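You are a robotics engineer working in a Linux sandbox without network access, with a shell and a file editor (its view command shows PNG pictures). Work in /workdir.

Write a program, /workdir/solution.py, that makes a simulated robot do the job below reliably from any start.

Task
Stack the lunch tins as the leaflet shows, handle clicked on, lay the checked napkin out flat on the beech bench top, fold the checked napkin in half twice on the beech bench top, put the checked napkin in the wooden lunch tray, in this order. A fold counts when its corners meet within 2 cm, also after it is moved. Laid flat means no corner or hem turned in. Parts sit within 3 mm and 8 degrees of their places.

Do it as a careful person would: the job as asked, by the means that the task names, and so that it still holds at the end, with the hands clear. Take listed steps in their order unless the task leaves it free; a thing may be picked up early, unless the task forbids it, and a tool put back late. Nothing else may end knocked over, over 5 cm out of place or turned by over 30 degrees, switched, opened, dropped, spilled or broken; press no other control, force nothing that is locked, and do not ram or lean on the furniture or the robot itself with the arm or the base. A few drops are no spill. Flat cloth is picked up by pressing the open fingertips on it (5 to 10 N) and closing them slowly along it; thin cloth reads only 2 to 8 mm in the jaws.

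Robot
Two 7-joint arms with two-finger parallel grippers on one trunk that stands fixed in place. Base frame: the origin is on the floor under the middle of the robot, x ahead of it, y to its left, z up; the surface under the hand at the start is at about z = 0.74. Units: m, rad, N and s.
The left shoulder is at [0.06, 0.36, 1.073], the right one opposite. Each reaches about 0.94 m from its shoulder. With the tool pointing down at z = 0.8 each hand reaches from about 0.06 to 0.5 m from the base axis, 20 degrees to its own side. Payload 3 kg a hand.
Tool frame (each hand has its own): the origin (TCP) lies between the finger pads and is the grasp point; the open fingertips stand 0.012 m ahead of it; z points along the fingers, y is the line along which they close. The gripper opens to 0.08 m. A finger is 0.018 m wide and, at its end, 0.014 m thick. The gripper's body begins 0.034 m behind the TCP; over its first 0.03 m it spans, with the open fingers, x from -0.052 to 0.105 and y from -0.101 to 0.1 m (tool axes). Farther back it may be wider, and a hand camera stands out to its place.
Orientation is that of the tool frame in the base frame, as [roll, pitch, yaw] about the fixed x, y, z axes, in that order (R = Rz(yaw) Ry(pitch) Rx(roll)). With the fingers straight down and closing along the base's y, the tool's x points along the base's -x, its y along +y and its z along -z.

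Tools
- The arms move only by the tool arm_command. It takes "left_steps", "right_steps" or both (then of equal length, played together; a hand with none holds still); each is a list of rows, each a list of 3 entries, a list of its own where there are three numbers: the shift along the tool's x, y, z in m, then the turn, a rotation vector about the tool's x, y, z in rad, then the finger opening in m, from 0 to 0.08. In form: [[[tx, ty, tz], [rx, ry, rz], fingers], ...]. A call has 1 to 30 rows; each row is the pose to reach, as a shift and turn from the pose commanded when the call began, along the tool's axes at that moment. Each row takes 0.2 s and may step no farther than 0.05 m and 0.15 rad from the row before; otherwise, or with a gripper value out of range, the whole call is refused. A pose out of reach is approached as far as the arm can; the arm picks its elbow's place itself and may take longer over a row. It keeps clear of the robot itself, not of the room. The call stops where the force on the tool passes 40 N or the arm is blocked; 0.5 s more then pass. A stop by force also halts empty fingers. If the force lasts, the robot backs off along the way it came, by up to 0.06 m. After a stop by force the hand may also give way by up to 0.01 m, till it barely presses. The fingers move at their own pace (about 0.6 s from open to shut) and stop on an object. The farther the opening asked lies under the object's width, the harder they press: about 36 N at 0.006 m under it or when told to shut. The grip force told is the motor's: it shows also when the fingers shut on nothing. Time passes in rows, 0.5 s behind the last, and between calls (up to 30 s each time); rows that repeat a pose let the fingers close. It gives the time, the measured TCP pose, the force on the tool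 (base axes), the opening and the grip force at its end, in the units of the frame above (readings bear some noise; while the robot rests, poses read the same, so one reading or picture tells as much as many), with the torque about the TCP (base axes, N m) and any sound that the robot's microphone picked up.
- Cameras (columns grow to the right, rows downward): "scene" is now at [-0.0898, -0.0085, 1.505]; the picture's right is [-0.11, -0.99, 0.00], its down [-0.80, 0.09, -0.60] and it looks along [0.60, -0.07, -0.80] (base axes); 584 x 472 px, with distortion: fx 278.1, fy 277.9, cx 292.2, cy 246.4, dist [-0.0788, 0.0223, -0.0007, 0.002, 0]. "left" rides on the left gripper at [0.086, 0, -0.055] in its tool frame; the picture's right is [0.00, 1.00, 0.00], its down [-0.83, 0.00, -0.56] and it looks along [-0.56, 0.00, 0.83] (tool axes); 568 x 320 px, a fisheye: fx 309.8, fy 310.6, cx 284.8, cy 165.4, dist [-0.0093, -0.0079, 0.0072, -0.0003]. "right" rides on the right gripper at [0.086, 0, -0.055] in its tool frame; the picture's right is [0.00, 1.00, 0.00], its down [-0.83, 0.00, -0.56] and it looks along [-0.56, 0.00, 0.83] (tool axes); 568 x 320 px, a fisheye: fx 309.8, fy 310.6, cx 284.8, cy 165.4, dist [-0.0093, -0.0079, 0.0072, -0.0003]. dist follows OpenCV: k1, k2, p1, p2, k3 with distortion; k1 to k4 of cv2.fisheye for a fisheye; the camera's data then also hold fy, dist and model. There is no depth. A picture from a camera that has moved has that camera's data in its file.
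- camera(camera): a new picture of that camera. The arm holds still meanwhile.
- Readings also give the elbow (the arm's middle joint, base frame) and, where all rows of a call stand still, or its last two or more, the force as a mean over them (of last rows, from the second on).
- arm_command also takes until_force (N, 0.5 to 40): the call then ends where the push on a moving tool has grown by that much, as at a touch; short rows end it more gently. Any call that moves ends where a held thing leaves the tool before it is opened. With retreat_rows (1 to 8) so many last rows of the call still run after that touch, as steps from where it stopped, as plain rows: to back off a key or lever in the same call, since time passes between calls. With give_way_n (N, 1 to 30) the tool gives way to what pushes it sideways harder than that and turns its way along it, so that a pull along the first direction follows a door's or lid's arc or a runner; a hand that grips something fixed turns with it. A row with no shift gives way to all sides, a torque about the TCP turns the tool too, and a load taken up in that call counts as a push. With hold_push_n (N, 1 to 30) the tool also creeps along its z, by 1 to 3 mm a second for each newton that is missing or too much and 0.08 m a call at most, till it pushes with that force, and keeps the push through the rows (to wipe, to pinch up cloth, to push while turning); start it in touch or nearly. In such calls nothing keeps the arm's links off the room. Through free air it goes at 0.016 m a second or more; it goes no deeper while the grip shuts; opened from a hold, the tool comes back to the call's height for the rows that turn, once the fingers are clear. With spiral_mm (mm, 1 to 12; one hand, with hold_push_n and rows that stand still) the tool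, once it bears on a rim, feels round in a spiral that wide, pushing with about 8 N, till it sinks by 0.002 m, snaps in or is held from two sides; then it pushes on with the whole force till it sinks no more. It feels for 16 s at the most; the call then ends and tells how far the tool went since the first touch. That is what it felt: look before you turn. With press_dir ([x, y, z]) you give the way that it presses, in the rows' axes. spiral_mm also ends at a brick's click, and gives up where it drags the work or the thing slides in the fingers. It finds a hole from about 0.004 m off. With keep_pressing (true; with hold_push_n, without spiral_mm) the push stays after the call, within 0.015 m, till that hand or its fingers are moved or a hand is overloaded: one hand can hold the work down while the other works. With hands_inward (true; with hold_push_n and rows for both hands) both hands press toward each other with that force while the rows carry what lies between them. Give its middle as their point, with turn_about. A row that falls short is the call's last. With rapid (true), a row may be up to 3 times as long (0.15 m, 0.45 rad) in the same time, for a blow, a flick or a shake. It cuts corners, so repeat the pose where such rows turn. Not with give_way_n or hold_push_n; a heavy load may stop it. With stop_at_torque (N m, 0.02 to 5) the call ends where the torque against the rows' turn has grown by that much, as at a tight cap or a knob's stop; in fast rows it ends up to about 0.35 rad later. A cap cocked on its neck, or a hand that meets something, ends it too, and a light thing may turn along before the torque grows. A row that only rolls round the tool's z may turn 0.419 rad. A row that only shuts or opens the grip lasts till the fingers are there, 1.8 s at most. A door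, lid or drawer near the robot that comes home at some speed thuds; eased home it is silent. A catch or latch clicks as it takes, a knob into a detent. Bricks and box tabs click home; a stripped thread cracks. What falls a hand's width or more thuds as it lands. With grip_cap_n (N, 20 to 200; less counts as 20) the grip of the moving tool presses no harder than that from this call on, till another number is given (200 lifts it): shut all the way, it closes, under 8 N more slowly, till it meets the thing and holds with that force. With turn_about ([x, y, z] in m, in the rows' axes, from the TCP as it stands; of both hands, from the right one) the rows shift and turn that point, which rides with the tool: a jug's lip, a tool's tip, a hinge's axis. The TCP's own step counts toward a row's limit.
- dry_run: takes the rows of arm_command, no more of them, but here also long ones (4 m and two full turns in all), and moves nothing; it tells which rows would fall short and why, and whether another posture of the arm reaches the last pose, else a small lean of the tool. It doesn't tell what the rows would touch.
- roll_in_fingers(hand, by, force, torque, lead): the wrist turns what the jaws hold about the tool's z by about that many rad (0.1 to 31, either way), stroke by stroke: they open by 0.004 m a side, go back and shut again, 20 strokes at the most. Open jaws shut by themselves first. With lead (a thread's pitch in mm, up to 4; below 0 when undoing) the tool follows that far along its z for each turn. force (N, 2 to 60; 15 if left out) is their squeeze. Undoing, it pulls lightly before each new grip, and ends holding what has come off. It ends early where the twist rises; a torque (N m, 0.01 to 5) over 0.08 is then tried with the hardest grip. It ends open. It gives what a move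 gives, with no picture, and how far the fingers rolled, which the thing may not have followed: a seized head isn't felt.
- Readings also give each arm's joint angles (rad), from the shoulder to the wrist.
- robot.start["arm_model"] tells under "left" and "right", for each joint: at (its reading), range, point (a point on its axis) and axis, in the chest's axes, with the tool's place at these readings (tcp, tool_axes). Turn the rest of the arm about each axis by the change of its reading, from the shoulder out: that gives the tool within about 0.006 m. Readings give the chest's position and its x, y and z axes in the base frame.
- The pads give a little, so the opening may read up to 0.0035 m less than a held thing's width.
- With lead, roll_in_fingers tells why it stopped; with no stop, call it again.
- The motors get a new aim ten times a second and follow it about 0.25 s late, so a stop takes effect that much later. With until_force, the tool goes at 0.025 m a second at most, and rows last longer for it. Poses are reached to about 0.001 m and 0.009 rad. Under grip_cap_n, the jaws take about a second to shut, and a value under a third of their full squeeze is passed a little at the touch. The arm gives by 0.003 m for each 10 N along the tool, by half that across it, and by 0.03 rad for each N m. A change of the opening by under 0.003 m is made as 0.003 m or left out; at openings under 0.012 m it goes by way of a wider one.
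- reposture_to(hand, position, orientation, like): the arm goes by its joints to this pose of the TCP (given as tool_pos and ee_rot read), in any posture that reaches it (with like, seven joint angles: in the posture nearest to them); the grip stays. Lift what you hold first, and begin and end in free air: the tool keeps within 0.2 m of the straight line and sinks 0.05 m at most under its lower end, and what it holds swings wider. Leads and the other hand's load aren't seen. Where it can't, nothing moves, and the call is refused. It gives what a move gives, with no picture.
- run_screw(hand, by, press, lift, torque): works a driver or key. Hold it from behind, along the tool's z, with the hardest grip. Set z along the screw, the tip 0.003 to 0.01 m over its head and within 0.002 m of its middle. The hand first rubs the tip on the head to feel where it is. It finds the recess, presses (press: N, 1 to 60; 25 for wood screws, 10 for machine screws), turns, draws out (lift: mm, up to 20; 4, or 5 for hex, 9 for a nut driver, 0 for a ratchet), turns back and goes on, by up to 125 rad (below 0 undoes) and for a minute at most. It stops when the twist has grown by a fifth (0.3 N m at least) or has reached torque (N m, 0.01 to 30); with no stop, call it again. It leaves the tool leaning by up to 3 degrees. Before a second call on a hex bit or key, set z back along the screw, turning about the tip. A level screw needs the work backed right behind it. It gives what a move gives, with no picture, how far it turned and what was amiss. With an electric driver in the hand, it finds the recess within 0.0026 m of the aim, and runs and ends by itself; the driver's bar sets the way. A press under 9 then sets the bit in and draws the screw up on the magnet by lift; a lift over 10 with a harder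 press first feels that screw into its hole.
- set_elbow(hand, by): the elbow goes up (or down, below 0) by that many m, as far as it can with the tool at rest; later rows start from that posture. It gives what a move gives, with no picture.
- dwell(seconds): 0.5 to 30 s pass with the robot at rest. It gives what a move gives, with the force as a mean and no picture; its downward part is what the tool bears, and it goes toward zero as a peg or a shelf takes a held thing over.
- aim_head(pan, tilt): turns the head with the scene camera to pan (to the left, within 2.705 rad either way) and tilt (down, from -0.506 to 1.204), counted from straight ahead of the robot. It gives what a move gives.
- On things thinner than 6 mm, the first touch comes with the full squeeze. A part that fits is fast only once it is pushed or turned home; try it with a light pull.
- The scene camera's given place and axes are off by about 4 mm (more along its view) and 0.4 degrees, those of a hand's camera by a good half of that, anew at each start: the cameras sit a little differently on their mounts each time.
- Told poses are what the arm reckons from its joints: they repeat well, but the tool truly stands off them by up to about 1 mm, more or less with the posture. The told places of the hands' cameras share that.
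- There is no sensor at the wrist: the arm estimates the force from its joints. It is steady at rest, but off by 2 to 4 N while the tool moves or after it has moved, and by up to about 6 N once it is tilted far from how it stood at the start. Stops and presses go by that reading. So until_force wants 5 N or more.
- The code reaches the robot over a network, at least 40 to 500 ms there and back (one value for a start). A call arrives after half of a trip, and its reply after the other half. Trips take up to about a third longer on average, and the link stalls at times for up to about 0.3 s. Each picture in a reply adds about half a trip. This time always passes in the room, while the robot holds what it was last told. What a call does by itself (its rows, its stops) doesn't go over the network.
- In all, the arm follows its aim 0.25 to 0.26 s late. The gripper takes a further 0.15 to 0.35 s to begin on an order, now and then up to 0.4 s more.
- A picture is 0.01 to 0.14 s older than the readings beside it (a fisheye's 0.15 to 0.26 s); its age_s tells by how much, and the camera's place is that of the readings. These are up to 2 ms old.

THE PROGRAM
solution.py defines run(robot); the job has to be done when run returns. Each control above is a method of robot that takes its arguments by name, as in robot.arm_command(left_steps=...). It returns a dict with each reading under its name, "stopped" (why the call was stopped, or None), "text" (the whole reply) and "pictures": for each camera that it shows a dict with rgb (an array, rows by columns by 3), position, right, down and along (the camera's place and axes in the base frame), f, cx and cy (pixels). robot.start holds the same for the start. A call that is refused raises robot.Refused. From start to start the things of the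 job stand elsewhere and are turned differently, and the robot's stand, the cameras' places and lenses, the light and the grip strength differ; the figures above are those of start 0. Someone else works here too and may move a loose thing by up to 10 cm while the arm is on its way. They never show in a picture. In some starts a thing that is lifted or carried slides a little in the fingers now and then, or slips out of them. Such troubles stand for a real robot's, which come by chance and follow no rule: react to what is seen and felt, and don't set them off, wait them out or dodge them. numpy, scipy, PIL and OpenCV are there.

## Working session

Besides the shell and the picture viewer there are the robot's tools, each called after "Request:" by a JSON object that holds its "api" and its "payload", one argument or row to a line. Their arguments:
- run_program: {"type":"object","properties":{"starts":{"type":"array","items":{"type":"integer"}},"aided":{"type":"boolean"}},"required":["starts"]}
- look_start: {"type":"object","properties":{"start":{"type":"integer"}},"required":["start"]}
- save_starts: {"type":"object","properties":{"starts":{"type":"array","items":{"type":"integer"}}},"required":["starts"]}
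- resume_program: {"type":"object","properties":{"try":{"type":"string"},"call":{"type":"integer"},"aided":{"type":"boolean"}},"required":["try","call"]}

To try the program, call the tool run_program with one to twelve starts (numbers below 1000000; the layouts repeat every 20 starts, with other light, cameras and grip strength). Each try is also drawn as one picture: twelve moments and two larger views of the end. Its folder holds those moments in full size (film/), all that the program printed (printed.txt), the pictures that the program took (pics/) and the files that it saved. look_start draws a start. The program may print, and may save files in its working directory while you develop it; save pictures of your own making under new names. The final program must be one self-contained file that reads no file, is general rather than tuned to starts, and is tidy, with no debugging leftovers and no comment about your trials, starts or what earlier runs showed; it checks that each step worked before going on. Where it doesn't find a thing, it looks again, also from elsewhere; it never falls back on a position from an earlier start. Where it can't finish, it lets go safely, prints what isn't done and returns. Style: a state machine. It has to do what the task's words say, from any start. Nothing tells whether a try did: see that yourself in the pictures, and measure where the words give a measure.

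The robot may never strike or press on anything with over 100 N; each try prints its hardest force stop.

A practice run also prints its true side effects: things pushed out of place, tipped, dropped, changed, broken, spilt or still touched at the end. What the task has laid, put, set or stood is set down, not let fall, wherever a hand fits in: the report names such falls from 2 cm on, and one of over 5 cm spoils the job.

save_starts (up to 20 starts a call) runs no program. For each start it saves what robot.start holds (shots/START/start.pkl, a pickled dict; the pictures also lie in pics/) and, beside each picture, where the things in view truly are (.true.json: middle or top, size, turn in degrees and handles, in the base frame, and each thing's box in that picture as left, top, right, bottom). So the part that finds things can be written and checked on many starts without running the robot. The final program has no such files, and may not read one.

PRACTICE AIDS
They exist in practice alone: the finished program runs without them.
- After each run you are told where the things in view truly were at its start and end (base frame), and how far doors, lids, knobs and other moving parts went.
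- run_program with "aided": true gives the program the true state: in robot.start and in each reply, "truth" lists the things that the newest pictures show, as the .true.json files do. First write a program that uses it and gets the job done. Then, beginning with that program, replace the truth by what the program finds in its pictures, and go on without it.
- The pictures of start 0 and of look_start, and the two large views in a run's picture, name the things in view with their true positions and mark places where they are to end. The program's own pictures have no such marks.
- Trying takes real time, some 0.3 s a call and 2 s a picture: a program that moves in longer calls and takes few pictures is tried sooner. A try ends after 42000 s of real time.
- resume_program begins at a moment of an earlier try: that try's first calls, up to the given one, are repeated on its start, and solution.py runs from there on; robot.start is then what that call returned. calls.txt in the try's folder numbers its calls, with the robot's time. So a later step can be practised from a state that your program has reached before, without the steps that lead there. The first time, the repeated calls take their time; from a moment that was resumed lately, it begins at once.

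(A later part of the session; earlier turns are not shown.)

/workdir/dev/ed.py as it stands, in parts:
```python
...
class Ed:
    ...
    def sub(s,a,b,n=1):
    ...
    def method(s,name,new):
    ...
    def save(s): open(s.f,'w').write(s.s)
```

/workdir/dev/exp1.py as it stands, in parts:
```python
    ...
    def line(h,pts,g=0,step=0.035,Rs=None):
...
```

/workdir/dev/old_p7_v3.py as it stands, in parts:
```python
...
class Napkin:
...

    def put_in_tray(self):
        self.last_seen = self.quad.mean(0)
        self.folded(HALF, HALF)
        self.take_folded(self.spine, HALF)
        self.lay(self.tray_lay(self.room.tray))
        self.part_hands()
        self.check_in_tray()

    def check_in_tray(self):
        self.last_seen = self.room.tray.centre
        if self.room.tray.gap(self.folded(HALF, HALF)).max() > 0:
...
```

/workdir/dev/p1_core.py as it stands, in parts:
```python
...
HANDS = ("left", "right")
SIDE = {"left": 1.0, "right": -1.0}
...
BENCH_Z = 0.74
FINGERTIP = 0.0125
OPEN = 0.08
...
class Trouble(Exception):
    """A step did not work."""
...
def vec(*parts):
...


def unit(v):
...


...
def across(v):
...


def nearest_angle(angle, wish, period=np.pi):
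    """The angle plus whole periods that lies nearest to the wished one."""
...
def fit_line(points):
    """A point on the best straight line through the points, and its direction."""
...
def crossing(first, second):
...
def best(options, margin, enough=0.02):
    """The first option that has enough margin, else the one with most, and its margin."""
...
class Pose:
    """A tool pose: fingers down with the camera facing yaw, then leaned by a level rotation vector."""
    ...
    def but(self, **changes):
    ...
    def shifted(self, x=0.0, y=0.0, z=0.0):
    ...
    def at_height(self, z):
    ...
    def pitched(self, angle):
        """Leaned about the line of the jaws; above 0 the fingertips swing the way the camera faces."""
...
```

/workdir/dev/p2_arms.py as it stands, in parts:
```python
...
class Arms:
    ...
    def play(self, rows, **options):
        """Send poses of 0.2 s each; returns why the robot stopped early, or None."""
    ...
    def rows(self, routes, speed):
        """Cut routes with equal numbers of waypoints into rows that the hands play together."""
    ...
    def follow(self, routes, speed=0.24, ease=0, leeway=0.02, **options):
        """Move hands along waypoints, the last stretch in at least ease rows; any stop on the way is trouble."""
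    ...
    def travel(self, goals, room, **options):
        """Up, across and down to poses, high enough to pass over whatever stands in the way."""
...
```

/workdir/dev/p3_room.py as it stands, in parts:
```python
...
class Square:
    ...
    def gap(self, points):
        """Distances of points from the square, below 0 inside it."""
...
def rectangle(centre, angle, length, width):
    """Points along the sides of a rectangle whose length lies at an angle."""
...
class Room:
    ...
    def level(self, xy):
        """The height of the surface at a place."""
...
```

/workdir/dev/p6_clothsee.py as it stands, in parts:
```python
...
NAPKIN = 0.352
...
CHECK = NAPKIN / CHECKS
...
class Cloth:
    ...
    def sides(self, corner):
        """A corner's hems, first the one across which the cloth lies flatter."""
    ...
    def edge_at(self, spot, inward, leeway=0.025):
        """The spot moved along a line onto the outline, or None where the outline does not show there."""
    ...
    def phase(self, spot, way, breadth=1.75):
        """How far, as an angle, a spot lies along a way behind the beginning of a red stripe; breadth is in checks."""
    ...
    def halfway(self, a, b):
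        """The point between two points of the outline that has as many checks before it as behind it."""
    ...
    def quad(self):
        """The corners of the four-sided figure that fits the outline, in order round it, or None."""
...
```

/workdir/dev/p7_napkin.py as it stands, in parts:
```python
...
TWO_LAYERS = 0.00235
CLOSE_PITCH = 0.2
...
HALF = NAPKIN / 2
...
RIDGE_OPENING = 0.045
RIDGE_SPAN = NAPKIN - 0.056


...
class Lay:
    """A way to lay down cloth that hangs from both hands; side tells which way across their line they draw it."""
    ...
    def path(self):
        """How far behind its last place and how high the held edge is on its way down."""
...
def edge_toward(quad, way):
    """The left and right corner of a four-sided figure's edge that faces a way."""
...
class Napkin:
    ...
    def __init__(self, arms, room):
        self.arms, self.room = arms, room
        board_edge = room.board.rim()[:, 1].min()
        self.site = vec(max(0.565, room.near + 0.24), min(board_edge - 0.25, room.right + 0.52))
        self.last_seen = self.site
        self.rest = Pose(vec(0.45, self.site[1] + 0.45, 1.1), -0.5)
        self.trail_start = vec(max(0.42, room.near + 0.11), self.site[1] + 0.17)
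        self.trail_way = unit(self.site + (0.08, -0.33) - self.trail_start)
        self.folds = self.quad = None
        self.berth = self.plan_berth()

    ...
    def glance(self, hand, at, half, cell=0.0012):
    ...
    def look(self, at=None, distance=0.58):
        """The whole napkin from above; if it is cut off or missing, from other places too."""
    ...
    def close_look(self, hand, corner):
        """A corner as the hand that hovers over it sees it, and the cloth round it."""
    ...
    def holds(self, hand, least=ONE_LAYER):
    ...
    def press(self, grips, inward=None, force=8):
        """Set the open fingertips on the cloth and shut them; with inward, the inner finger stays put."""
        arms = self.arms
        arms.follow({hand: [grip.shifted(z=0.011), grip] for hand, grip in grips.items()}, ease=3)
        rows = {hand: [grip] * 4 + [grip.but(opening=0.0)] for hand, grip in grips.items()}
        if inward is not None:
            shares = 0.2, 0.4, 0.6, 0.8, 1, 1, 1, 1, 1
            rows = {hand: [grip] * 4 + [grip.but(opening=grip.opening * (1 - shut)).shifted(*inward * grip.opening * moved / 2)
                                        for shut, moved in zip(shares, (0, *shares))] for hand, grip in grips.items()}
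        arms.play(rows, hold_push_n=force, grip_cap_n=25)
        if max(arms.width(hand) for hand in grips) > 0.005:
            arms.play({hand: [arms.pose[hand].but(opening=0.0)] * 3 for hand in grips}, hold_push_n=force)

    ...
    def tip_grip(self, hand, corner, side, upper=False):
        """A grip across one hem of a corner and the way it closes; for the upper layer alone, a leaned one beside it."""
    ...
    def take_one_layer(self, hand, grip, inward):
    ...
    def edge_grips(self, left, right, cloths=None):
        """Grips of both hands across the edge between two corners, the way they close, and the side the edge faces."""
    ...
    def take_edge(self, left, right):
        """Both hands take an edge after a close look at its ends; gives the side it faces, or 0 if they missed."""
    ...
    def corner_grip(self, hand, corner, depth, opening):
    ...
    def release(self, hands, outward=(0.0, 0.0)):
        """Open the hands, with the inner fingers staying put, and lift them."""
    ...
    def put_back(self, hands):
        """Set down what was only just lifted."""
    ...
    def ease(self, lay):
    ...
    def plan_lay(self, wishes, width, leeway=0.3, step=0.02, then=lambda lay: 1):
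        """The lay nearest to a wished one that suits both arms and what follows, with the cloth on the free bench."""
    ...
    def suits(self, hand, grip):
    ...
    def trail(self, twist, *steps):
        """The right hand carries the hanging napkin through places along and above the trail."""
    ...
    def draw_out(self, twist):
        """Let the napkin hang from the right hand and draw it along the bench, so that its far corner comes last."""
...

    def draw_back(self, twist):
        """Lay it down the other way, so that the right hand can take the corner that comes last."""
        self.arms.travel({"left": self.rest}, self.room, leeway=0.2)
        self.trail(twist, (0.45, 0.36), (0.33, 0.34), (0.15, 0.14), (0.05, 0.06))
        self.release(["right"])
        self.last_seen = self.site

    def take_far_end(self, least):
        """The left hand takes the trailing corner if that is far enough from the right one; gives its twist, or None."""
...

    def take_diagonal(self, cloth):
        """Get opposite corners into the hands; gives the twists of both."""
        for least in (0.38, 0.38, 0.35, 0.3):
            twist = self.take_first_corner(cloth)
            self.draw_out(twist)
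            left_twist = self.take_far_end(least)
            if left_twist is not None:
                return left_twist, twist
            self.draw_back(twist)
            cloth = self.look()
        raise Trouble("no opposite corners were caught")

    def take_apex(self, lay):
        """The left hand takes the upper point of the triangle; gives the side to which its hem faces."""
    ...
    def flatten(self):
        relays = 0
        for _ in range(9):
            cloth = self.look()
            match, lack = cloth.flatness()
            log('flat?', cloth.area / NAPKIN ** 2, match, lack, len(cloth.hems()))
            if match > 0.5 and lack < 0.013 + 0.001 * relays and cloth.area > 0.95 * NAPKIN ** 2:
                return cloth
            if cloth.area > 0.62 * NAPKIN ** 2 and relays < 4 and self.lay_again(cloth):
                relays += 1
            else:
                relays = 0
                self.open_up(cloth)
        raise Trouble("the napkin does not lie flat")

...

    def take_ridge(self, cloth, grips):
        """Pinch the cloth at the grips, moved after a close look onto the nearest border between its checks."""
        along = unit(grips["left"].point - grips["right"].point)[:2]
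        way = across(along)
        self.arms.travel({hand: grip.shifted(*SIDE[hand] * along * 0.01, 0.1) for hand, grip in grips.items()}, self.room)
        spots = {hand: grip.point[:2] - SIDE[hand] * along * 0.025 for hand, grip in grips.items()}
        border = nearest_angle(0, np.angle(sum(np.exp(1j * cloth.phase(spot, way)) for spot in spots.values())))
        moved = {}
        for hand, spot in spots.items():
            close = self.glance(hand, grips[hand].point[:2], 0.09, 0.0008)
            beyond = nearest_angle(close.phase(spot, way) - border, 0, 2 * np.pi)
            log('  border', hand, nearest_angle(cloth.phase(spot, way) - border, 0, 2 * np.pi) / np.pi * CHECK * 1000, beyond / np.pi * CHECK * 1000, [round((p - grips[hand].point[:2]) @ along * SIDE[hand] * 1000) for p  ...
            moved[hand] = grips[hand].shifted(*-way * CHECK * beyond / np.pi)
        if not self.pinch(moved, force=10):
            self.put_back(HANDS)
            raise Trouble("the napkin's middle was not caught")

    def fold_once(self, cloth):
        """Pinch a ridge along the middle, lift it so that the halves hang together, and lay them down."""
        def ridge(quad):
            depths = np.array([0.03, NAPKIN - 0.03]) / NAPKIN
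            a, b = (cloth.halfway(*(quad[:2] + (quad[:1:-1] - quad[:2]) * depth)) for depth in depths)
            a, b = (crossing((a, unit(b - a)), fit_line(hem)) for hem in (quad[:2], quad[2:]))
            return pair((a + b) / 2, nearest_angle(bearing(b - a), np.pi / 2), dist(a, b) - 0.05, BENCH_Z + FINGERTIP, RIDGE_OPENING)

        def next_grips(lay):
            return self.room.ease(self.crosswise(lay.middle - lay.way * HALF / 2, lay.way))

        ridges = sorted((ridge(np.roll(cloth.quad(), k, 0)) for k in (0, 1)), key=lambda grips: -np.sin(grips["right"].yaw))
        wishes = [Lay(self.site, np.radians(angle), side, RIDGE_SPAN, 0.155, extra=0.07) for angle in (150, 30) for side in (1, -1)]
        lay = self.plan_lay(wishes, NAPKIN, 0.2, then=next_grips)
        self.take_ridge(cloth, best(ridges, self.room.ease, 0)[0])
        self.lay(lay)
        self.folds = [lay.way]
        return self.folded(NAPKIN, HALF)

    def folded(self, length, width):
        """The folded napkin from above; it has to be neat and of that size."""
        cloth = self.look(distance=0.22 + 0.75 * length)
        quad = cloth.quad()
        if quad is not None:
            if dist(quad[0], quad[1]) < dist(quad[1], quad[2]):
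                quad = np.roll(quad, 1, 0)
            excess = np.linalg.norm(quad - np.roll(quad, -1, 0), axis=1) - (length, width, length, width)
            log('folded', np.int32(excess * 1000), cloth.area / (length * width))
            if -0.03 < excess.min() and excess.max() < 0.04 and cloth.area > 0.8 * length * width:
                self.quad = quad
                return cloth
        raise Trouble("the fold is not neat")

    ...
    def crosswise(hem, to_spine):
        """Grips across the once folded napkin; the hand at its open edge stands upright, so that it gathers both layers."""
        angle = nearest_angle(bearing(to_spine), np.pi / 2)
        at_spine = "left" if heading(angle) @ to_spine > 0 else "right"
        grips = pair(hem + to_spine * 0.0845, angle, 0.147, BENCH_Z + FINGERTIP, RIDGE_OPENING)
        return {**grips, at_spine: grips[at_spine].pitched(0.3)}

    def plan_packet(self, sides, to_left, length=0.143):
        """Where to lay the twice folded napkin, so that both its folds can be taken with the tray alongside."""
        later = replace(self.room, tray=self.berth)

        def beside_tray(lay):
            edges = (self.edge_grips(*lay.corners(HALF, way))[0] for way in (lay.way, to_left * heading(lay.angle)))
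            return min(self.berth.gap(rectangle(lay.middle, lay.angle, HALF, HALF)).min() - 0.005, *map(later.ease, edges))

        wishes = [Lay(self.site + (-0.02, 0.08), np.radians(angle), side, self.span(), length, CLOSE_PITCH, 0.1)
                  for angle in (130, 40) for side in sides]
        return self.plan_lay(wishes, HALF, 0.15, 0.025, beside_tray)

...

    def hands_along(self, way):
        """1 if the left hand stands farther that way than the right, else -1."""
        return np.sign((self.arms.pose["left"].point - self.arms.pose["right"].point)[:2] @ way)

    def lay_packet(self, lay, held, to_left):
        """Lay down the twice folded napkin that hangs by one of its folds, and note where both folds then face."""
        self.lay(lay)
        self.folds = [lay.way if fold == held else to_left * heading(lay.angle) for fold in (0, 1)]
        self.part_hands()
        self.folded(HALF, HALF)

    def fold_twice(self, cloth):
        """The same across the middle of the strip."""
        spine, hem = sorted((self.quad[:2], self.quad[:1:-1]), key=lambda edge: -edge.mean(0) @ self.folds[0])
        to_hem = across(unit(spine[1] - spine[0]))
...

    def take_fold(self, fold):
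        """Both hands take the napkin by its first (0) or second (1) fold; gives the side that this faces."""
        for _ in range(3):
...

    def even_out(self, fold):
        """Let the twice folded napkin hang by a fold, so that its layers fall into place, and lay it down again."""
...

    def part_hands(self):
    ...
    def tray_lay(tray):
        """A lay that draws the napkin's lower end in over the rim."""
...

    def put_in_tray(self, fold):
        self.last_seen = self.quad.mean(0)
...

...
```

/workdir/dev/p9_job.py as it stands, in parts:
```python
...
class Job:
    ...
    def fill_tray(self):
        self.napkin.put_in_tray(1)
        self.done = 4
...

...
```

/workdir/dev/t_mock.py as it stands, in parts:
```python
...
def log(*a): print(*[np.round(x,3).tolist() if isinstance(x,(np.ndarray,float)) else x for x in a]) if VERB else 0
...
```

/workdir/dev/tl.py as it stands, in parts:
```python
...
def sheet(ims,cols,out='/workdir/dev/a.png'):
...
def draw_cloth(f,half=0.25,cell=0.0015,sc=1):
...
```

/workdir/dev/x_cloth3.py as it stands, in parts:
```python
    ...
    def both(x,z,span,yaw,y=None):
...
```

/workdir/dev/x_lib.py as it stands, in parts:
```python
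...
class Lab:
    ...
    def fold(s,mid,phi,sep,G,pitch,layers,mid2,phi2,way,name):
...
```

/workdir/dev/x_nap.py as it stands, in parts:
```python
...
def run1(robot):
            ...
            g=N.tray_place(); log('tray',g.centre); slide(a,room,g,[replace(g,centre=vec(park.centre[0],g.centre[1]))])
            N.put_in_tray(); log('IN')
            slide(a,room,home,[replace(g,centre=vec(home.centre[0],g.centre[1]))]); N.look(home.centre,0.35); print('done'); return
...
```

```bash
cd /workdir/dev; cat > t_cl.py <<'E'
from tl import *
# usage: t_cl.py cols half cell files
sheet([draw_cloth(f,float(sys.argv[2]),float(sys.argv[3])) for f in sys.argv[4:]],int(sys.argv[1]))
E
python3 t_cl.py 5 0.24 0.0016 $(ls ../runs/034_start*/*take_diagonal.pkl | head -20)
```

```text
(no output)
```

View /workdir/dev/a.png

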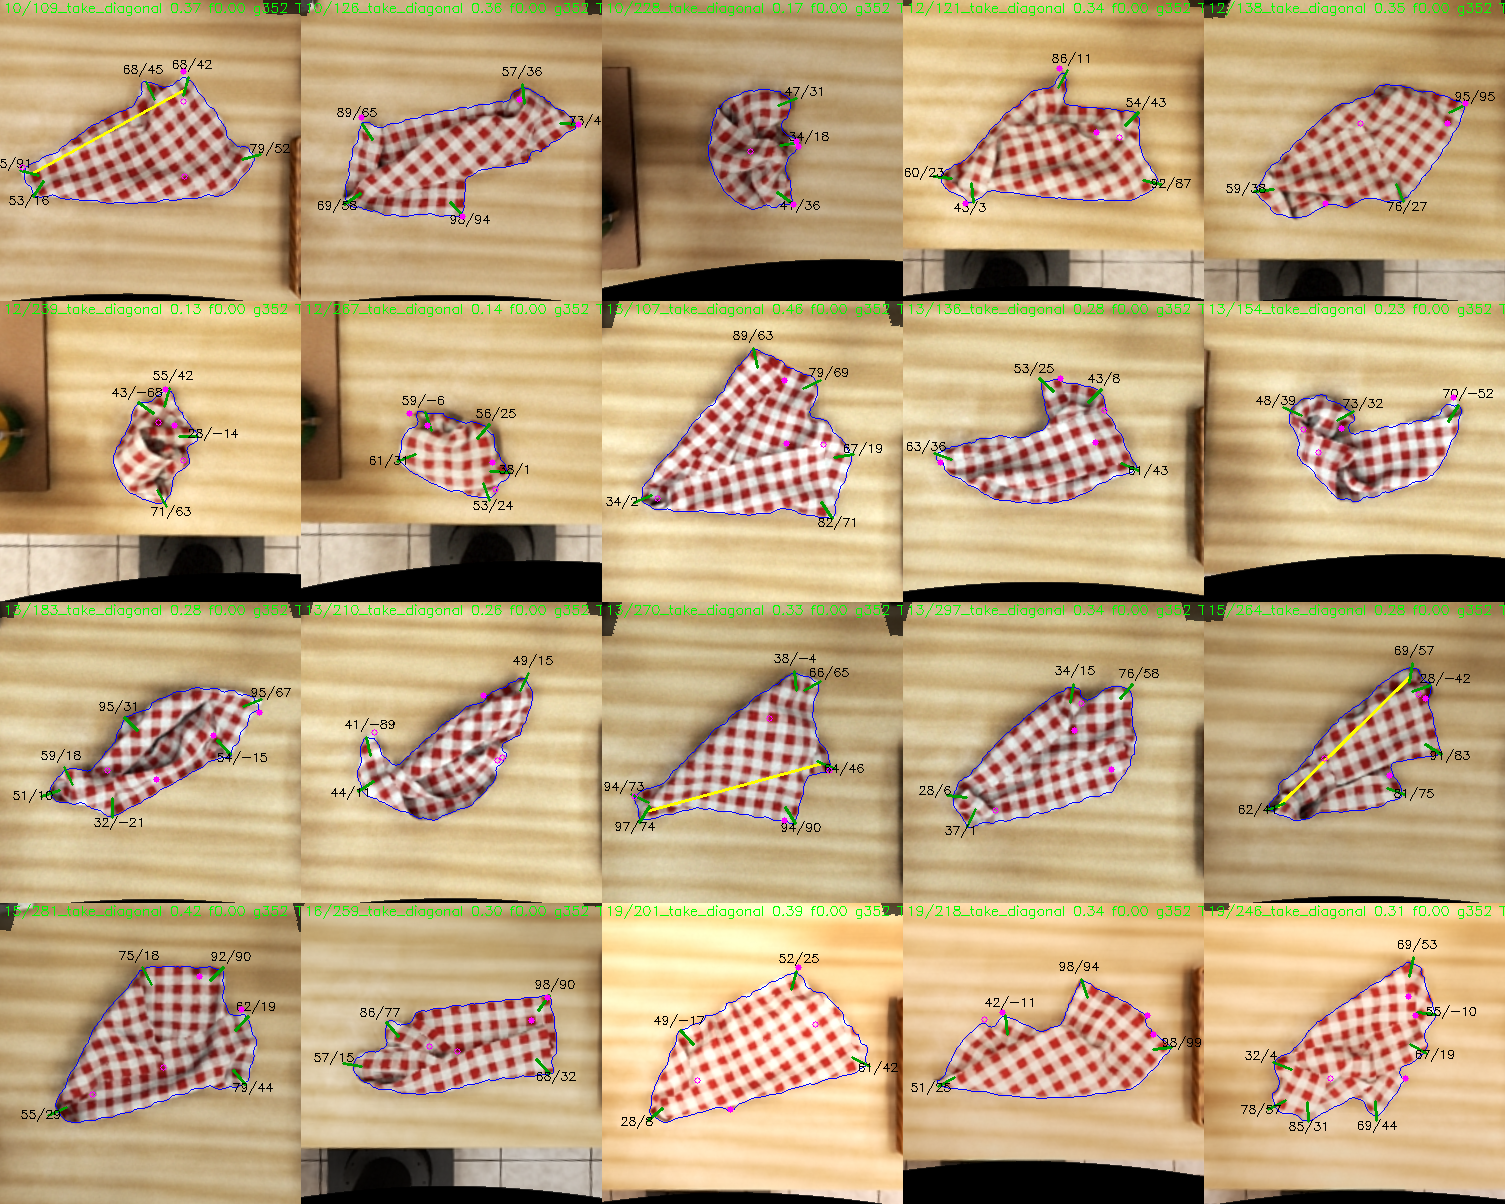

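```bash
cd /workdir/dev; grep -n "def take_first_corner" -A75 old_p7_v4b.py | cut -c1-170; python3 t_cl.py 6 0.2 0.0016 $(ls ../runs/034_start*/*take_far_end.pkl | head -30)
```

```text
279:    def take_first_corner(self, cloth):
280-        """The right hand takes a corner, or else any part; gives how its yaw differs from the corner's middle line."""
281-        corners = [k for k in cloth.corners if self.suits("right", self.corner_grip("right", k, 0.02, 0.05))]
282-        corners.sort(key=lambda k: 2 * (k.tip[1] - cloth.middle[1]) - k.grade)
283-        choice = max(self.openings - 1, 0) // 2 % (len(corners) + 1)
284-        self.openings += 1
285-        if choice == len(corners):
286-            grip = Pose(vec(cloth.middle, 0), 0.7 * self.openings % 2, 0.05)
287-            return 0.0 if self.pinch({"right": grip}) else None
288-        corner = corners[choice]
289-        self.arms.travel({"right": self.corner_grip("right", corner, 0.0, OPEN).shifted(z=0.15)}, self.room)
290-        corner, close = self.close_look("right", corner)
291-        layered = self.openings % 2 == 0
292-        for side in sorted((-1, 1), key=lambda s: -close.lies_flat_along(corner, -s)):
293-            grip, inward = self.tip_grip("right", corner, side)
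294-            if layered:
295-                grip, inward = Pose(vec(corner.tip + corner.hem(side) * 0.02 + inward * 0.036, grip.point[2]), grip.yaw, 0.036), None
296-            if corner.grade > 0.3 and self.suits("right", grip):
297-                if self.pinch({"right": grip}, inward):
298-                    return side * np.pi / 4
299-                self.put_back(["right"])
300-                break
301-        return 0.0 if self.pinch({"right": self.corner_grip("right", corner, 0.03, 0.06)}) else None
302-
303-    def draw_out(self, twist):
304-        """Let the napkin hang from the right hand and draw it along the bench, so that its far corner comes last."""
305-        arms = self.arms
306-        start, end = vec(max(0.42, self.room.near + 0.11), self.site[1] + 0.17), self.site + (0.08, -0.33)
307-        way = unit(end - start)
308-        path = [Pose(vec(start + way * along, BENCH_Z + up), bearing(-way) + twist, 0.0).within_reach("right")
309-                for along, up in ((0.08, 0.45), (0.0, 0.51), (0.07, 0.41), (0.25, 0.35), (0.46, 0.17), (0.53, 0.13))]
310-        arms.go("right", arms.pose["right"].shifted(z=0.12), *path, leeway=0.05)
311-        if not self.holds("right"):
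312-            raise Trouble("the napkin slipped")
313-        return start + way * 0.14, way
314-
315-    def far_end(self, near, way):
316-        """The end of the drawn-out napkin, seen by the left hand."""
317-        view = viewpoint(vec(near, BENCH_Z), 0.34, bearing(way), 0.45).within_reach("left")
318-        self.arms.travel({"left": view}, self.room, leeway=0.1)
319-        cloth = self.glance("left", near, 0.24)
320-        if not len(cloth.outline):
321-            raise Trouble("the napkin's far end is not to be seen")
322-        tip = cloth.outline[np.argmin(cloth.outline @ way)]
323-        ends = [k for k in cloth.corners if (k.tip - tip) @ way < 0.025 and k.inward @ way > 0.5]
324-        return max(ends, key=lambda k: k.grade, default=Corner(tip, way, np.pi / 2, 0))
325-
326-    def take_diagonal(self, twist):
327-        """Get opposite corners into the hands; the right hand moves to the far end as long as that is too near."""
328-        arms = self.arms
329-        for regrasps in range(3):
330-            near, way = self.draw_out(twist)
331-            held = arms.pose["right"]
332-            for attempt in range(3):
333-                end = self.far_end(near, way)
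334-                grip = self.corner_grip("left", end, 0.03 + 0.006 * attempt, 0.065)
335-                span = dist(grip.point, held.point)
336-                log('  span', span)
337-                if span < (0.375, 0.35, 0.3)[regrasps] or self.room.ease({"left": grip, "right": held}) < -0.01:
338-                    break
339-                if self.pinch({"left": grip}):
340-                    return twist, span
341-                self.release(["left"])
342-            arms.follow({"left": [self.rest], "right": [held.shifted(*-way * 0.13).at_height(0.8)]}, leeway=0.1)
343-            self.release(["right"])
344-            grip, twist = self.corner_grip("right", end, 0.03, 0.06), 0.0
345-            if regrasps == 2 or not self.suits("right", grip) or not self.pinch({"right": grip}):
346-                break
347-        raise Trouble("no opposite corners were caught")
348-
349-    def take_apex(self, lay):
350-        """The left hand takes the upper point of the triangle; gives the side to which its hem faces."""
351-        near = lay.middle - lay.way * 0.1
352-        held = self.arms.pose["right"]
353-        for attempt in range(3):
354-            view = viewpoint(vec(near, BENCH_Z), 0.3, bearing(held.point[:2] - near), 0.55).within_reach("left")
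```

View /workdir/dev/a.png

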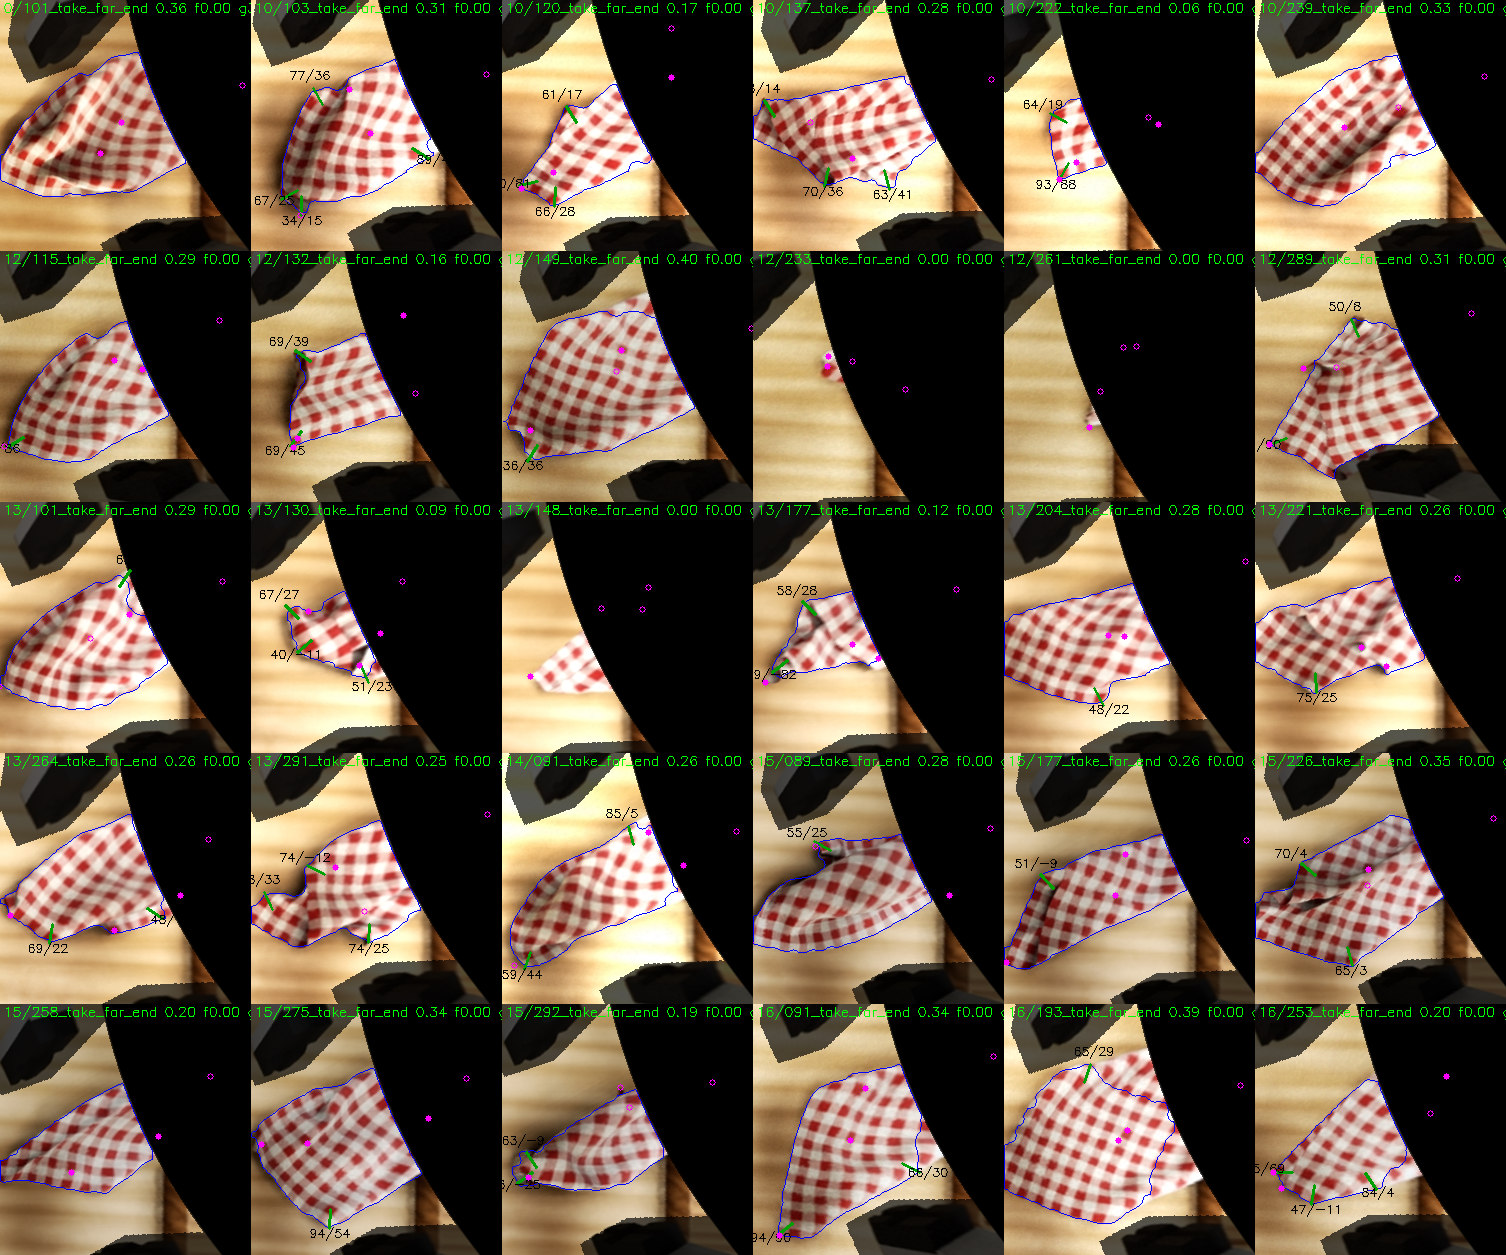

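```bash
cd /workdir; for r in 029 034; do for d in runs/${r}_start*; do grep -B1 '^folded' $d/log.txt | grep -v '^--' | sed -e 's/.*\]\] //' | tr '\n' ' ' | sed -e 's/, /,/g' -e 's/folded//g' | cut -c1-230; echo " <${d#runs/}"; done; done | grep -v '^ <'
```

```text
P6,7  [-2,1,1,-1] 1.0069 P6,131  [52,45,1,78] 1.3265 
P7,22  [5,2,11,2] 1.0433 P19,130  [59,39,61,85] 1.4372 
P6,10  [0,2,4,-8] 0.9931 P7,114  [73,-4,50,70] 1.3737 
P25,42  [6,2,11,0] 1.0395 P8,117  [67,30,47,67] 1.3848 
P7,8  [-11,0,0,-1] 0.9856 S112  [16,8,22,23] 1.1504 
P19,22  [5,-3,21,6] 1.0455 
P1,19  [0,1,4,0] 1.0168 
P15,22  [6,-6,8,3] 1.0078 P24,130  [97,7,54,-1] 1.3385 
P3,13  [0,-1,0,2] 1.0097 P12,113  [42,30,35,40] 1.2988 P7,7  [6,0,5,2] 1.029 
P8,11  [-5,0,3,0] 1.0017 P15,68  [17,19,25,74] 1.2723 P11,14  [-3,0,5,2] 1.0173 
P5,9  [-6,0,5,4] 1.0189 S99  [9,12,17,9] 1.1569 S99  [11,12,17,8] 1.1574 P31,53  [36,10,16,9] 1.1625 P29,55  [37,1,7,6] 1.1607 
P8,9  [-2,2,10,2] 1.03 
P5,10  [-3,-2,0,0] 0.9948 
P5,9  [-5,0,-3,-2] 0.9883 S105  [19,9,10,15] 1.1409 S105  [19,8,14,17] 1.1464 S101  [39,-4,3,-4] 1.101 S100  [37,-8,7,0] 1.1081 
P1,6  [5,2,-3,3] 1.0248 P3,83  [33,36,73,22] 1.3205 
P3,3  [-1,3,7,3] 1.0336 
P3,12  [-4,0,1,3] 1.013 
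P4,18  [-5,2,3,1] 1.0158 P7,25  [-4,2,8,3] 1.0273 
```

```bash
cd /workdir/dev; cp p7_napkin.py old_p7_v5.py; cat > /tmp/e.py <<'E'
import sys; sys.path.insert(0,'/workdir/dev')
from ed import Ed
e=Ed('p7_napkin.py')
e.sub('rows = {hand: [grip] * 4 + [grip.but(opening=0.0)] for','rows = {hand: [grip] * 5 + [grip.but(opening=0.0)] for')
e.method('pinch','''
    def hover(self, grips):
        """Bring the open hands just over their grips; gives these at the height where the fingertips touch."""
        grips = {hand: grip.at_height(self.room.level(grip.point[:2]) + FINGERTIP + 0.0015 + 0.009 * np.hypot(*grip.lean))
                 for hand, grip in grips.items()}
        self.arms.travel({hand: grip.shifted(z=0.085) for hand, grip in grips.items()}, self.room)
        self.arms.follow({hand: [grip.shifted(z=0.03)] for hand, grip in grips.items()})
        return grips

    def lift_off(self, hands):
        """Lift the shut hands a little; tells whether they all hold cloth."""
        arms = self.arms
        arms.play(arms.rows({hand: [arms.pose[hand].but(opening=0.0).shifted(z=z) for z in (0.015, 0.04)] for hand in hands}, 0.13))
        return all(self.holds(hand) for hand in hands)

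    def pinch(self, grips, inward=None, force=8):
        """Take cloth off the bench and lift it a little; across an edge, one hand shuts after the other."""
        grips = self.hover(grips)
        if inward is None or len(grips) == 1:
            self.press(grips, inward, force)
        else:
            self.press({"right": grips["right"]}, inward, force)
            slack = unit(grips["left"].point - grips["right"].point)[:2] * 0.004
            self.arms.play({"right": [self.arms.pose["right"].but(opening=0.0).shifted(*slack, 0.007)]})
            self.press({"left": grips["left"]}, inward, force)
        return self.lift_off(list(grips))
''')
e.method('take_first_corner','''
    def take_first_corner(self, corners):
        """The right hand takes one of these corners, or else any part; gives how its yaw differs from the corner's middle line."""
        corners = [k for k in corners if self.suits("right", self.corner_grip("right", k, 0.02, 0.05))]
        for corner, upper in product(corners[:2], (False, True)):
            self.arms.travel({"right": self.corner_grip("right", corner, 0.0, OPEN).shifted(z=0.15)}, self.room)
            corner, close = self.close_look("right", corner)
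            grips = [(*self.tip_grip("right", corner, side, upper), side * np.pi / 4)
                     for side in close.sides(corner) if corner.grade > 0.3]
            grips.append((self.corner_grip("right", corner, 0.03, 0.055).pitched(CLOSE_PITCH * upper), None, 0.0))
            grip, inward, twist = next((entry for entry in grips if self.suits("right", entry[0])), (None,) * 3)
            if grip and self.take_one_layer("right", grip, inward):
                return twist
        for yaw in (0.0, 0.8, 1.6):
            grip = Pose(vec(self.look().middle, BENCH_Z + FINGERTIP), yaw, 0.05).pitched(CLOSE_PITCH)
            if self.suits("right", grip) and self.take_one_layer("right", grip, None):
                return 0.0
        raise Trouble("the napkin was not caught")
''')
e.method('draw_back','''
    def leave_on_trail(self, twist):
        """Set the drawn-out napkin down; gives the corners at its trailing end."""
        self.arms.travel({"left": self.rest}, self.room, leeway=0.2)
        self.trail(twist, (0.42, 0.05))
        self.release(["right"])
        cloth = self.look(self.trail_start + self.trail_way * 0.25, 0.5)
        end = (cloth.outline @ self.trail_way).min()
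        return sorted((k for k in cloth.corners if k.tip @ self.trail_way < end + 0.04), key=lambda k: -k.grade)
''')
e.method('take_diagonal','''
    def take_diagonal(self, cloth):
        """Get opposite corners into the hands; gives the twists of both."""
        corners = sorted(cloth.corners, key=lambda k: 1.5 * k.tip[1] - k.grade)
        for least in (0.355, 0.355, 0.345, 0.3):
            twist = self.take_first_corner(corners)
            self.draw_out(twist)
            left_twist = self.take_far_end(least)
            if left_twist is not None:
                return left_twist, twist
            corners = self.leave_on_trail(twist)
        raise Trouble("no opposite corners were caught")
''')
e.sub('lack < 0.013 + 0.001 * relays','lack < 0.014 + 0.0015 * relays')
e.method('take_ridge','''
    def on_border(self, cloth, grips):
        """The grips moved, after a close look, onto the nearest border between the checks, and what the hands see."""
        along = unit(grips["left"].point - grips["right"].point)[:2]
        way = across(along)
        self.arms.travel({hand: grip.shifted(*SIDE[hand] * along * 0.01, 0.1) for hand, grip in grips.items()}, self.room)
        spots = {hand: grip.point[:2] - SIDE[hand] * along * 0.025 for hand, grip in grips.items()}
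        border = nearest_angle(0, np.angle(sum(np.exp(1j * cloth.phase(spot, way)) for spot in spots.values())))
        close = {hand: self.glance(hand, grips[hand].point[:2], 0.09, 0.0008) for hand in HANDS}
        beyond = {hand: nearest_angle(close[hand].phase(spots[hand], way) - border, 0, 2 * np.pi) for hand in HANDS}
        log('  border', [(round(nearest_angle(cloth.phase(spots[h], way) - border, 0, 2 * np.pi) / np.pi * CHECK * 1000), round(beyond[h] / np.pi * CHECK * 1000)) for h in HANDS])
        return {hand: grips[hand].shifted(*-way * CHECK * beyond[hand] / np.pi) for hand in HANDS}, close
''')
e.sub('''        self.take_ridge(cloth, best(ridges, self.room.ease, 0)[0])
        self.lay(lay)
        self.folds = [lay.way]
''','''        if not self.pinch(self.on_border(cloth, best(ridges, self.room.ease, 0)[0])[0], force=10):
            self.put_back(HANDS)
            raise Trouble("the napkin's middle was not caught")
        self.lay(lay)
        self.to_fold = lay.way
''')
e.sub('if -0.03 < excess.min() and excess.max() < 0.04 and cloth.area > 0.8 * length * width:','if abs(excess).max() < 0.022 and abs(cloth.area / (length * width) - 1) < 0.09:')
e.sub('self.folds = self.quad = None','self.to_fold = self.quad = None')
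e.method('plan_packet','''
    def plan_packet(self):
        """Where to lay the twice folded napkin, so that it can be taken by its last fold with the tray alongside."""
        later = replace(self.room, tray=self.berth)

        def beside_tray(lay):
            grips = self.edge_grips(*lay.corners(HALF, lay.way))[0]
            return min(self.berth.gap(rectangle(lay.middle, lay.angle, HALF, HALF)).min() - 0.005, later.ease(grips))

        wishes = [Lay(self.site + (-0.02, 0.08), np.radians(angle), side, CROSS_SPAN, 0.153, CLOSE_PITCH, 0.1)
                  for angle in (90, 125, 55) for side in (-1, 1)]
        return self.plan_lay(wishes, HALF, 0.3, 0.025, beside_tray)
''')
e.sub('RIDGE_SPAN = NAPKIN - 0.056','RIDGE_SPAN = NAPKIN - 0.056\nCROSS_SPAN = 0.147')
e.sub('hem + to_spine * 0.0845, angle, 0.147,','hem + to_spine * (0.009 + CROSS_SPAN / 2), angle, CROSS_SPAN,')
e.method('hands_along','')
e.method('lay_packet','''
    def lay_packet(self, lay):
        """Lay down the twice folded napkin that hangs by its last fold."""
        self.lay(lay)
        self.to_fold = lay.way
        self.part_hands()
        self.folded(HALF, HALF)
''')
e.method('fold_twice','''
    def take_strip(self, cloth):
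        """Pinch a ridge across the once folded napkin, first at its open edge; tells whether both layers are held."""
        spine, hem = sorted((self.quad[:2], self.quad[:1:-1]), key=lambda edge: -edge.mean(0) @ self.to_fold)
        to_spine = across(unit(spine[1] - spine[0]))
        to_spine *= np.sign(to_spine @ self.to_fold)
        middle = crossing((cloth.halfway(*(0.8 * spine + 0.2 * hem)), to_spine), fit_line(hem))
        grips, close = self.on_border(cloth, self.crosswise(middle, to_spine))
        first, second = sorted(HANDS, key=lambda hand: grips[hand].point[:2] @ to_spine)
        spots = grips[first].point[:2] + np.outer((-0.03, 0, 0.03), across(to_spine))
        edges = [edge for edge in (close[first].edge_at(spot, to_spine, 0.035) for spot in spots) if edge is not None]
        shift = np.mean((edges - spots[1]) @ to_spine) + 0.009 if edges else 0.0
        log('  hem', first, [round((p - spots[1]) @ to_spine * 1000) for p in edges])
        grips = self.hover({hand: grip.shifted(*to_spine * shift) for hand, grip in grips.items()})
        arms = self.arms
        self.press({first: grips[first]}, force=10)
        if not self.holds(first, TWO_LAYERS):
            arms.play({first: [arms.pose[first].but(opening=RIDGE_OPENING)]}, hold_push_n=10)
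            self.part_hands()
            return False
        arms.play({first: [arms.pose[first].shifted(z=0.008)]})
        self.press({second: grips[second]}, force=10)
        if self.lift_off(HANDS):
            return True
        self.put_back(HANDS)
        raise Trouble("the napkin's middle was not caught")

    def fold_twice(self, cloth):
        """The same as the first fold, across the middle of the strip."""
        lay = self.plan_packet()
        for _ in range(3):
            if self.take_strip(cloth):
                return self.lay_packet(lay)
            cloth = self.folded(NAPKIN, HALF)
        raise Trouble("the napkin's lower layer was not caught")
''')
e.method('take_fold','')
e.method('even_out','')
e.method('put_in_tray','''
    def put_in_tray(self):
        self.last_seen = self.quad.mean(0)
        for _ in range(3):
            self.folded(HALF, HALF)
            if self.take_edge(*edge_toward(self.quad, self.to_fold)):
                return self.lay_packet(self.tray_lay(self.room.tray))
            self.part_hands()
        raise Trouble("the folded napkin was not caught")
''')
e.save()
Ed('p9_job.py').sub('put_in_tray(1)','put_in_tray()').save()
E
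python3 /tmp/e.py; grep -n "folds\|\.span()" p*.py; cat t_mock.py; grep -h "plan" ../runs/034_start*/log.txt | awk '{print}' | tail -30
```

```text
p7_napkin.py:66:    """Lays the napkin out, folds it and puts it in the tray."""
p7_napkin.py:398:        span = min(self.span() + 0.01, 0.435)
from tl import *
import tl,time
def log(*a): print(*[np.round(x,3).tolist() if isinstance(x,(np.ndarray,float)) else x for x in a]) if VERB else 0
tl.log=log; VERB=len(sys.argv)>2
class Robot:
    class Refused(Exception): pass
    def __init__(s,start): s.start=start; s.r=dict(start); s.t=0
    def arm_command(s,left_steps=None,right_steps=None,**k):
        for h,st in (('left',left_steps),('right',right_steps)):
            if not st: continue
            assert len(st)<=30
            p=np.array([[0,0,0]]+[q[0] for q in st]); R=Rotation.from_rotvec([[0,0,0]]+[q[1] for q in st])
            assert np.linalg.norm(np.diff(p,axis=0),axis=1).max()<=0.0501,(h,np.linalg.norm(np.diff(p,axis=0),axis=1).max())
            assert (R[:-1].inv()*R[1:]).magnitude().max()<=0.1501; assert all(0<=q[2]<=0.08 for q in st)
            A=Rotation.from_euler('xyz',s.r[h+'_ee_rot']); s.r[h+'_tool_pos']=s.r[h+'_tool_pos']+A.apply(p[-1]); s.r[h+'_ee_rot']=(A*R[-1]).as_euler('xyz'); s.r[h+'_gripper_width']=max(st[-1][2],0.002)
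            n=len(st)
        assert not(left_steps and right_steps) or len(left_steps)==len(right_steps)
        s.t+=n*.2+.6; s.r.update(stopped=None,text='',t=s.t); return dict(s.r)
class FV:
    clear=None
    def __init__(s,st): s.st=st
    def sample(s,p,image=0):
        if image is None: return np.ones(p.shape[:2])
        c,a,L,W=s.st; u=(p[...,:2]-c)@heading(a)+L/2; v=(p[...,:2]-c)@across(heading(a))+W/2
        k=(u//CHECK%2+v//CHECK%2).astype(int); col=np.array([[235,232,228],[220,165,160],[170,30,35]])[k]
        return np.where(((u>0)&(u<L)&(v>0)&(v<W))[...,None],col,[215,175,115])
class N(Napkin):
    def glance(s,hand,at,half,cell=0.0012): return Cloth(Plan(FV(s.st),at,half,0.742,cell))
    def draw_out(s,t):
        super().draw_out(t); s.st=(s.trail_start+s.trail_way*0.34,bearing(s.trail_way)+np.pi/4,.352,.352)
    def lay(s,lay,hands=HANDS):
        super().lay(lay,hands); L=lay.length
        s.st=(lay.middle,lay.angle,.352,.352) if L>.3 else (lay.middle+lay.way*.05,lay.angle+np.pi/4,.33,.33) if L>.2 else (lay.middle,lay.angle,.352,.176) if L>.154 else (lay.middle,lay.angle,.176,.176)
for n in map(int,sys.argv[1].split(',')):
    st=pickle.load(open('../shots/%d/start.pkl'%n,'rb')); rb=Robot(st); arms=Arms(rb); t0=time.time()
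    room=find_room(View(st['pictures']['scene'])); T={t['name']:t for t in __import__('json').load(open(glob.glob('../shots/%d/pics/*scene*.true.json'%n)[0]))['things']}
    c=T['green lunch carrier']; b=upright(c['centre'][:2],.752,np.radians(c['yaw']))
    room.posts=np.vstack([room.posts]+[vec(e[:2],.008,.914) for e in b.place(RODS)]+[vec(b.point[:2],.048,.917)])
    step_aside(arms); k=N(arms,room); room.tray=Tray(arms,room).parking; k.st=(k.site,.3,.15,.2)
    try:
        cl=k.flatten(); a=rb.t; k.lay_again(cl); cl=k.look(); cl=k.fold_once(cl); k.fold_twice(cl); k.even_out(0); k.even_out(1); room.tray=k.berth; k.put_in_tray(n%2); k.let_go()
        print(n,'ok',round(a),round(rb.t),'cpu',round(time.time()-t0))
    except Trouble as e: import traceback; print(n,e,[f.name for f in traceback.extract_tb(e.__traceback__)])
  plan [0.608, -0.228] 96.1879 -1.0 0.0203
  plan [0.568, -0.208] 96.1879 1.0 0.0208
  plan [0.594, -0.208] 80.0 -1 0.0227
  plan [0.608, -0.208] 96.1879 1 0.0209
  plan [0.568, -0.208] 138.5408 1 0.0321
  plan [0.574, -0.208] 85.7296 -1 0.0201
  plan [0.608, -0.208] 96.1879 1 0.0209
  plan [0.571, -0.084] 82.8648 -1 0.0208
  plan [0.565, -0.104] 98.8236 1 0.0204
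  plan [0.571, -0.124] 77.1352 -1 0.0202
  plan [0.565, -0.104] 98.8236 1 0.0204
  plan [0.565, -0.104] 150.0 1 0.0218
  plan [0.545, -0.024] 130.0 -1 0.0378
  plan [0.571, -0.104] 77.1352 -1 0.0213
  plan [0.565, -0.104] 98.8236 1 0.0204
  plan [0.551, -0.168] 80.0 -1 0.0203
  plan [0.565, -0.188] 93.8961 1 0.0207
  plan [0.565, -0.168] 144.2704 1 0.0348
  plan [0.545, -0.063] 130.0 -1 0.0209
  plan [0.551, -0.168] 82.8648 -1 0.02
  plan [0.565, -0.188] 93.8961 1 0.0207
  plan [0.565, -0.168] 144.2704 1 0.0348
  plan [0.545, -0.063] 130.0 -1 0.0209
  plan [0.594, -0.2] 80.0 -1 0.0214
  plan [0.588, -0.2] 104.3239 1 0.0209
  plan [0.608, -0.22] 95.7296 -1.0 0.0227
  plan [0.568, -0.18] 95.7296 1.0 0.0207
  plan [0.608, -0.22] 95.7296 -1.0 0.0227
  plan [0.568, -0.18] 95.7296 1.0 0.0207
  plan [0.594, -0.2] 80.0 -1 0.0214
```

```bash
cd /workdir/dev; python3 - <<'E'
import sys; sys.path.insert(0,'/workdir/dev')
from ed import Ed
e=Ed('p7_napkin.py')
e.sub('''np.radians(angle), side, CROSS_SPAN, 0.153, CLOSE_PITCH, 0.1)
                  for angle in (90, 125, 55) for side in (-1, 1)]
        return self.plan_lay(wishes, HALF, 0.3, 0.025, beside_tray)''','''np.pi / 2, -1, CROSS_SPAN, 0.153, CLOSE_PITCH, 0.1)
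        return self.plan_lay([wish], HALF, 0.5, 0.025, beside_tray)''')
e.sub("wishes = [Lay(self.site + (-0.02, 0.08), np.pi","wish = Lay(self.site + (-0.02, 0.08), np.pi")
e.save()
m=Ed('t_mock.py')
m.sub("s.r[h+'_gripper_width']=max(st[-1][2],0.002)","s.r[h+'_gripper_width']=max(st[-1][2],getattr(s,'w',0.002))")
m.sub("k.fold_twice(cl); k.even_out(0); k.even_out(1); room.tray=k.berth; k.put_in_tray(n%2)","rb.w=.003; k.fold_twice(cl); room.tray=k.berth; k.put_in_tray()")
m.save()
E
grep -n -A12 "## fold_twice" ../runs/034_start16/log.txt | cut -c1-330 | head -30; python3 t_mock.py 2,6,10,16,18 v 2>&1 | grep -v -E "border|span|flat|folded" | cut -c1-120
```

```text
108:## fold_twice 448.7
109-   [232 t=453.4] take_ridge open 0.51 top 0.751 [[502,-17,0],[762,-252,6],[764,-250,7],[502,-20,1]] P3,3
110-  border left 1.0554 1.0866 [14]
111-  border right 1.1178 -0.6273 [17]
112-TROUBLE the left hand fell short ['left hand out of reach, approached as far as the arm can: row 1 (row 1: the arm would meet the other arm; short by 0.019 m and 0.0 rad)']
113-## park_tray 465.5
114-   [240 t=469.4] locate open 0.51 top 0.751 [[502,-17,0],[762,-252,6],[764,-250,7],[502,-20,1]] P3,3
115-  tray [0.5146, -0.5858, 0.7657] 1.4138 0.5095
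116-## flatten 469.4
117-   [242 t=472.8] flatten open 0.51 top 0.751 [[502,-17,0],[762,-252,6],[764,-250,7],[502,-20,1]] P3,3
118-flat? 0.5139 0.0 0.352 2
119-   [244 t=477.0] close_look open 0.51 top 0.751 [[502,-17,0],[762,-252,6],[764,-250,7],[502,-20,1]] P3,3
120-   [248 t=485] press [('r', 2.2, 13.6, 8)]
  berth [0.47, -0.385] 0.0 0.015
  plan [0.566, -0.12] 85.73 -1 0.014
  plan [0.58, -0.12] 112.918 1 0.005
  plan [0.58, -0.12] 112.918 1.0 0.005
  plan [0.56, -0.18] 144.27 1 0.022
  plan [0.56, -0.145] 90.0 -1 0.019
  hem left [-11, -11, -11]
2 ok 69 188 cpu 9
  berth [0.455, -0.4] 0.0 0.011
  plan [0.571, -0.064] 82.865 -1 0.022
  plan [0.565, -0.084] 90.0 1 0.023
  plan [0.565, -0.064] 90.0 -1.0 0.033
  plan [0.565, -0.064] 150.0 -1 0.023
  plan [0.52, 0.016] 90.0 -1 0.021
  hem right [-9, -9, -9]
6 ok 69 187 cpu 3
  berth [0.455, -0.28] 0.2 0.011
  plan [0.511, -0.12] 85.73 -1 0.019
  plan [0.605, -0.12] 91.146 1 0.02
  plan [0.605, -0.12] 91.146 1.0 0.02
  plan [0.565, -0.12] 150.0 1 0.021
  plan [0.495, -0.015] 104.324 -1 0.02
  hem left [-11, -11, -11]
10 ok 69 186 cpu 5
  berth [0.455, -0.4] 0.0 0.011
  plan [0.594, -0.208] 80.0 -1 0.02
  plan [0.548, -0.188] 96.188 1 0.021
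  plan [0.568, -0.208] 96.188 1.0 0.021
  plan [0.568, -0.208] 138.541 1 0.032
  plan [0.573, -0.153] 90.0 -1 0.02
  hem left [-11, -11, -11]
16 ok 68 187 cpu 3
  berth [0.455, -0.4] 0.0 0.01
  plan [0.491, -0.236] 74.27 -1 0.021
  plan [0.545, -0.196] 116.127 1 0.021
  plan [0.545, -0.196] 116.127 1.0 0.021
  plan [0.505, -0.236] 138.541 1 0.019
  plan [0.545, -0.126] 90.0 -1 0.021
  hem left [-11, -11, -11]
18 ok 70 187 cpu 13
```

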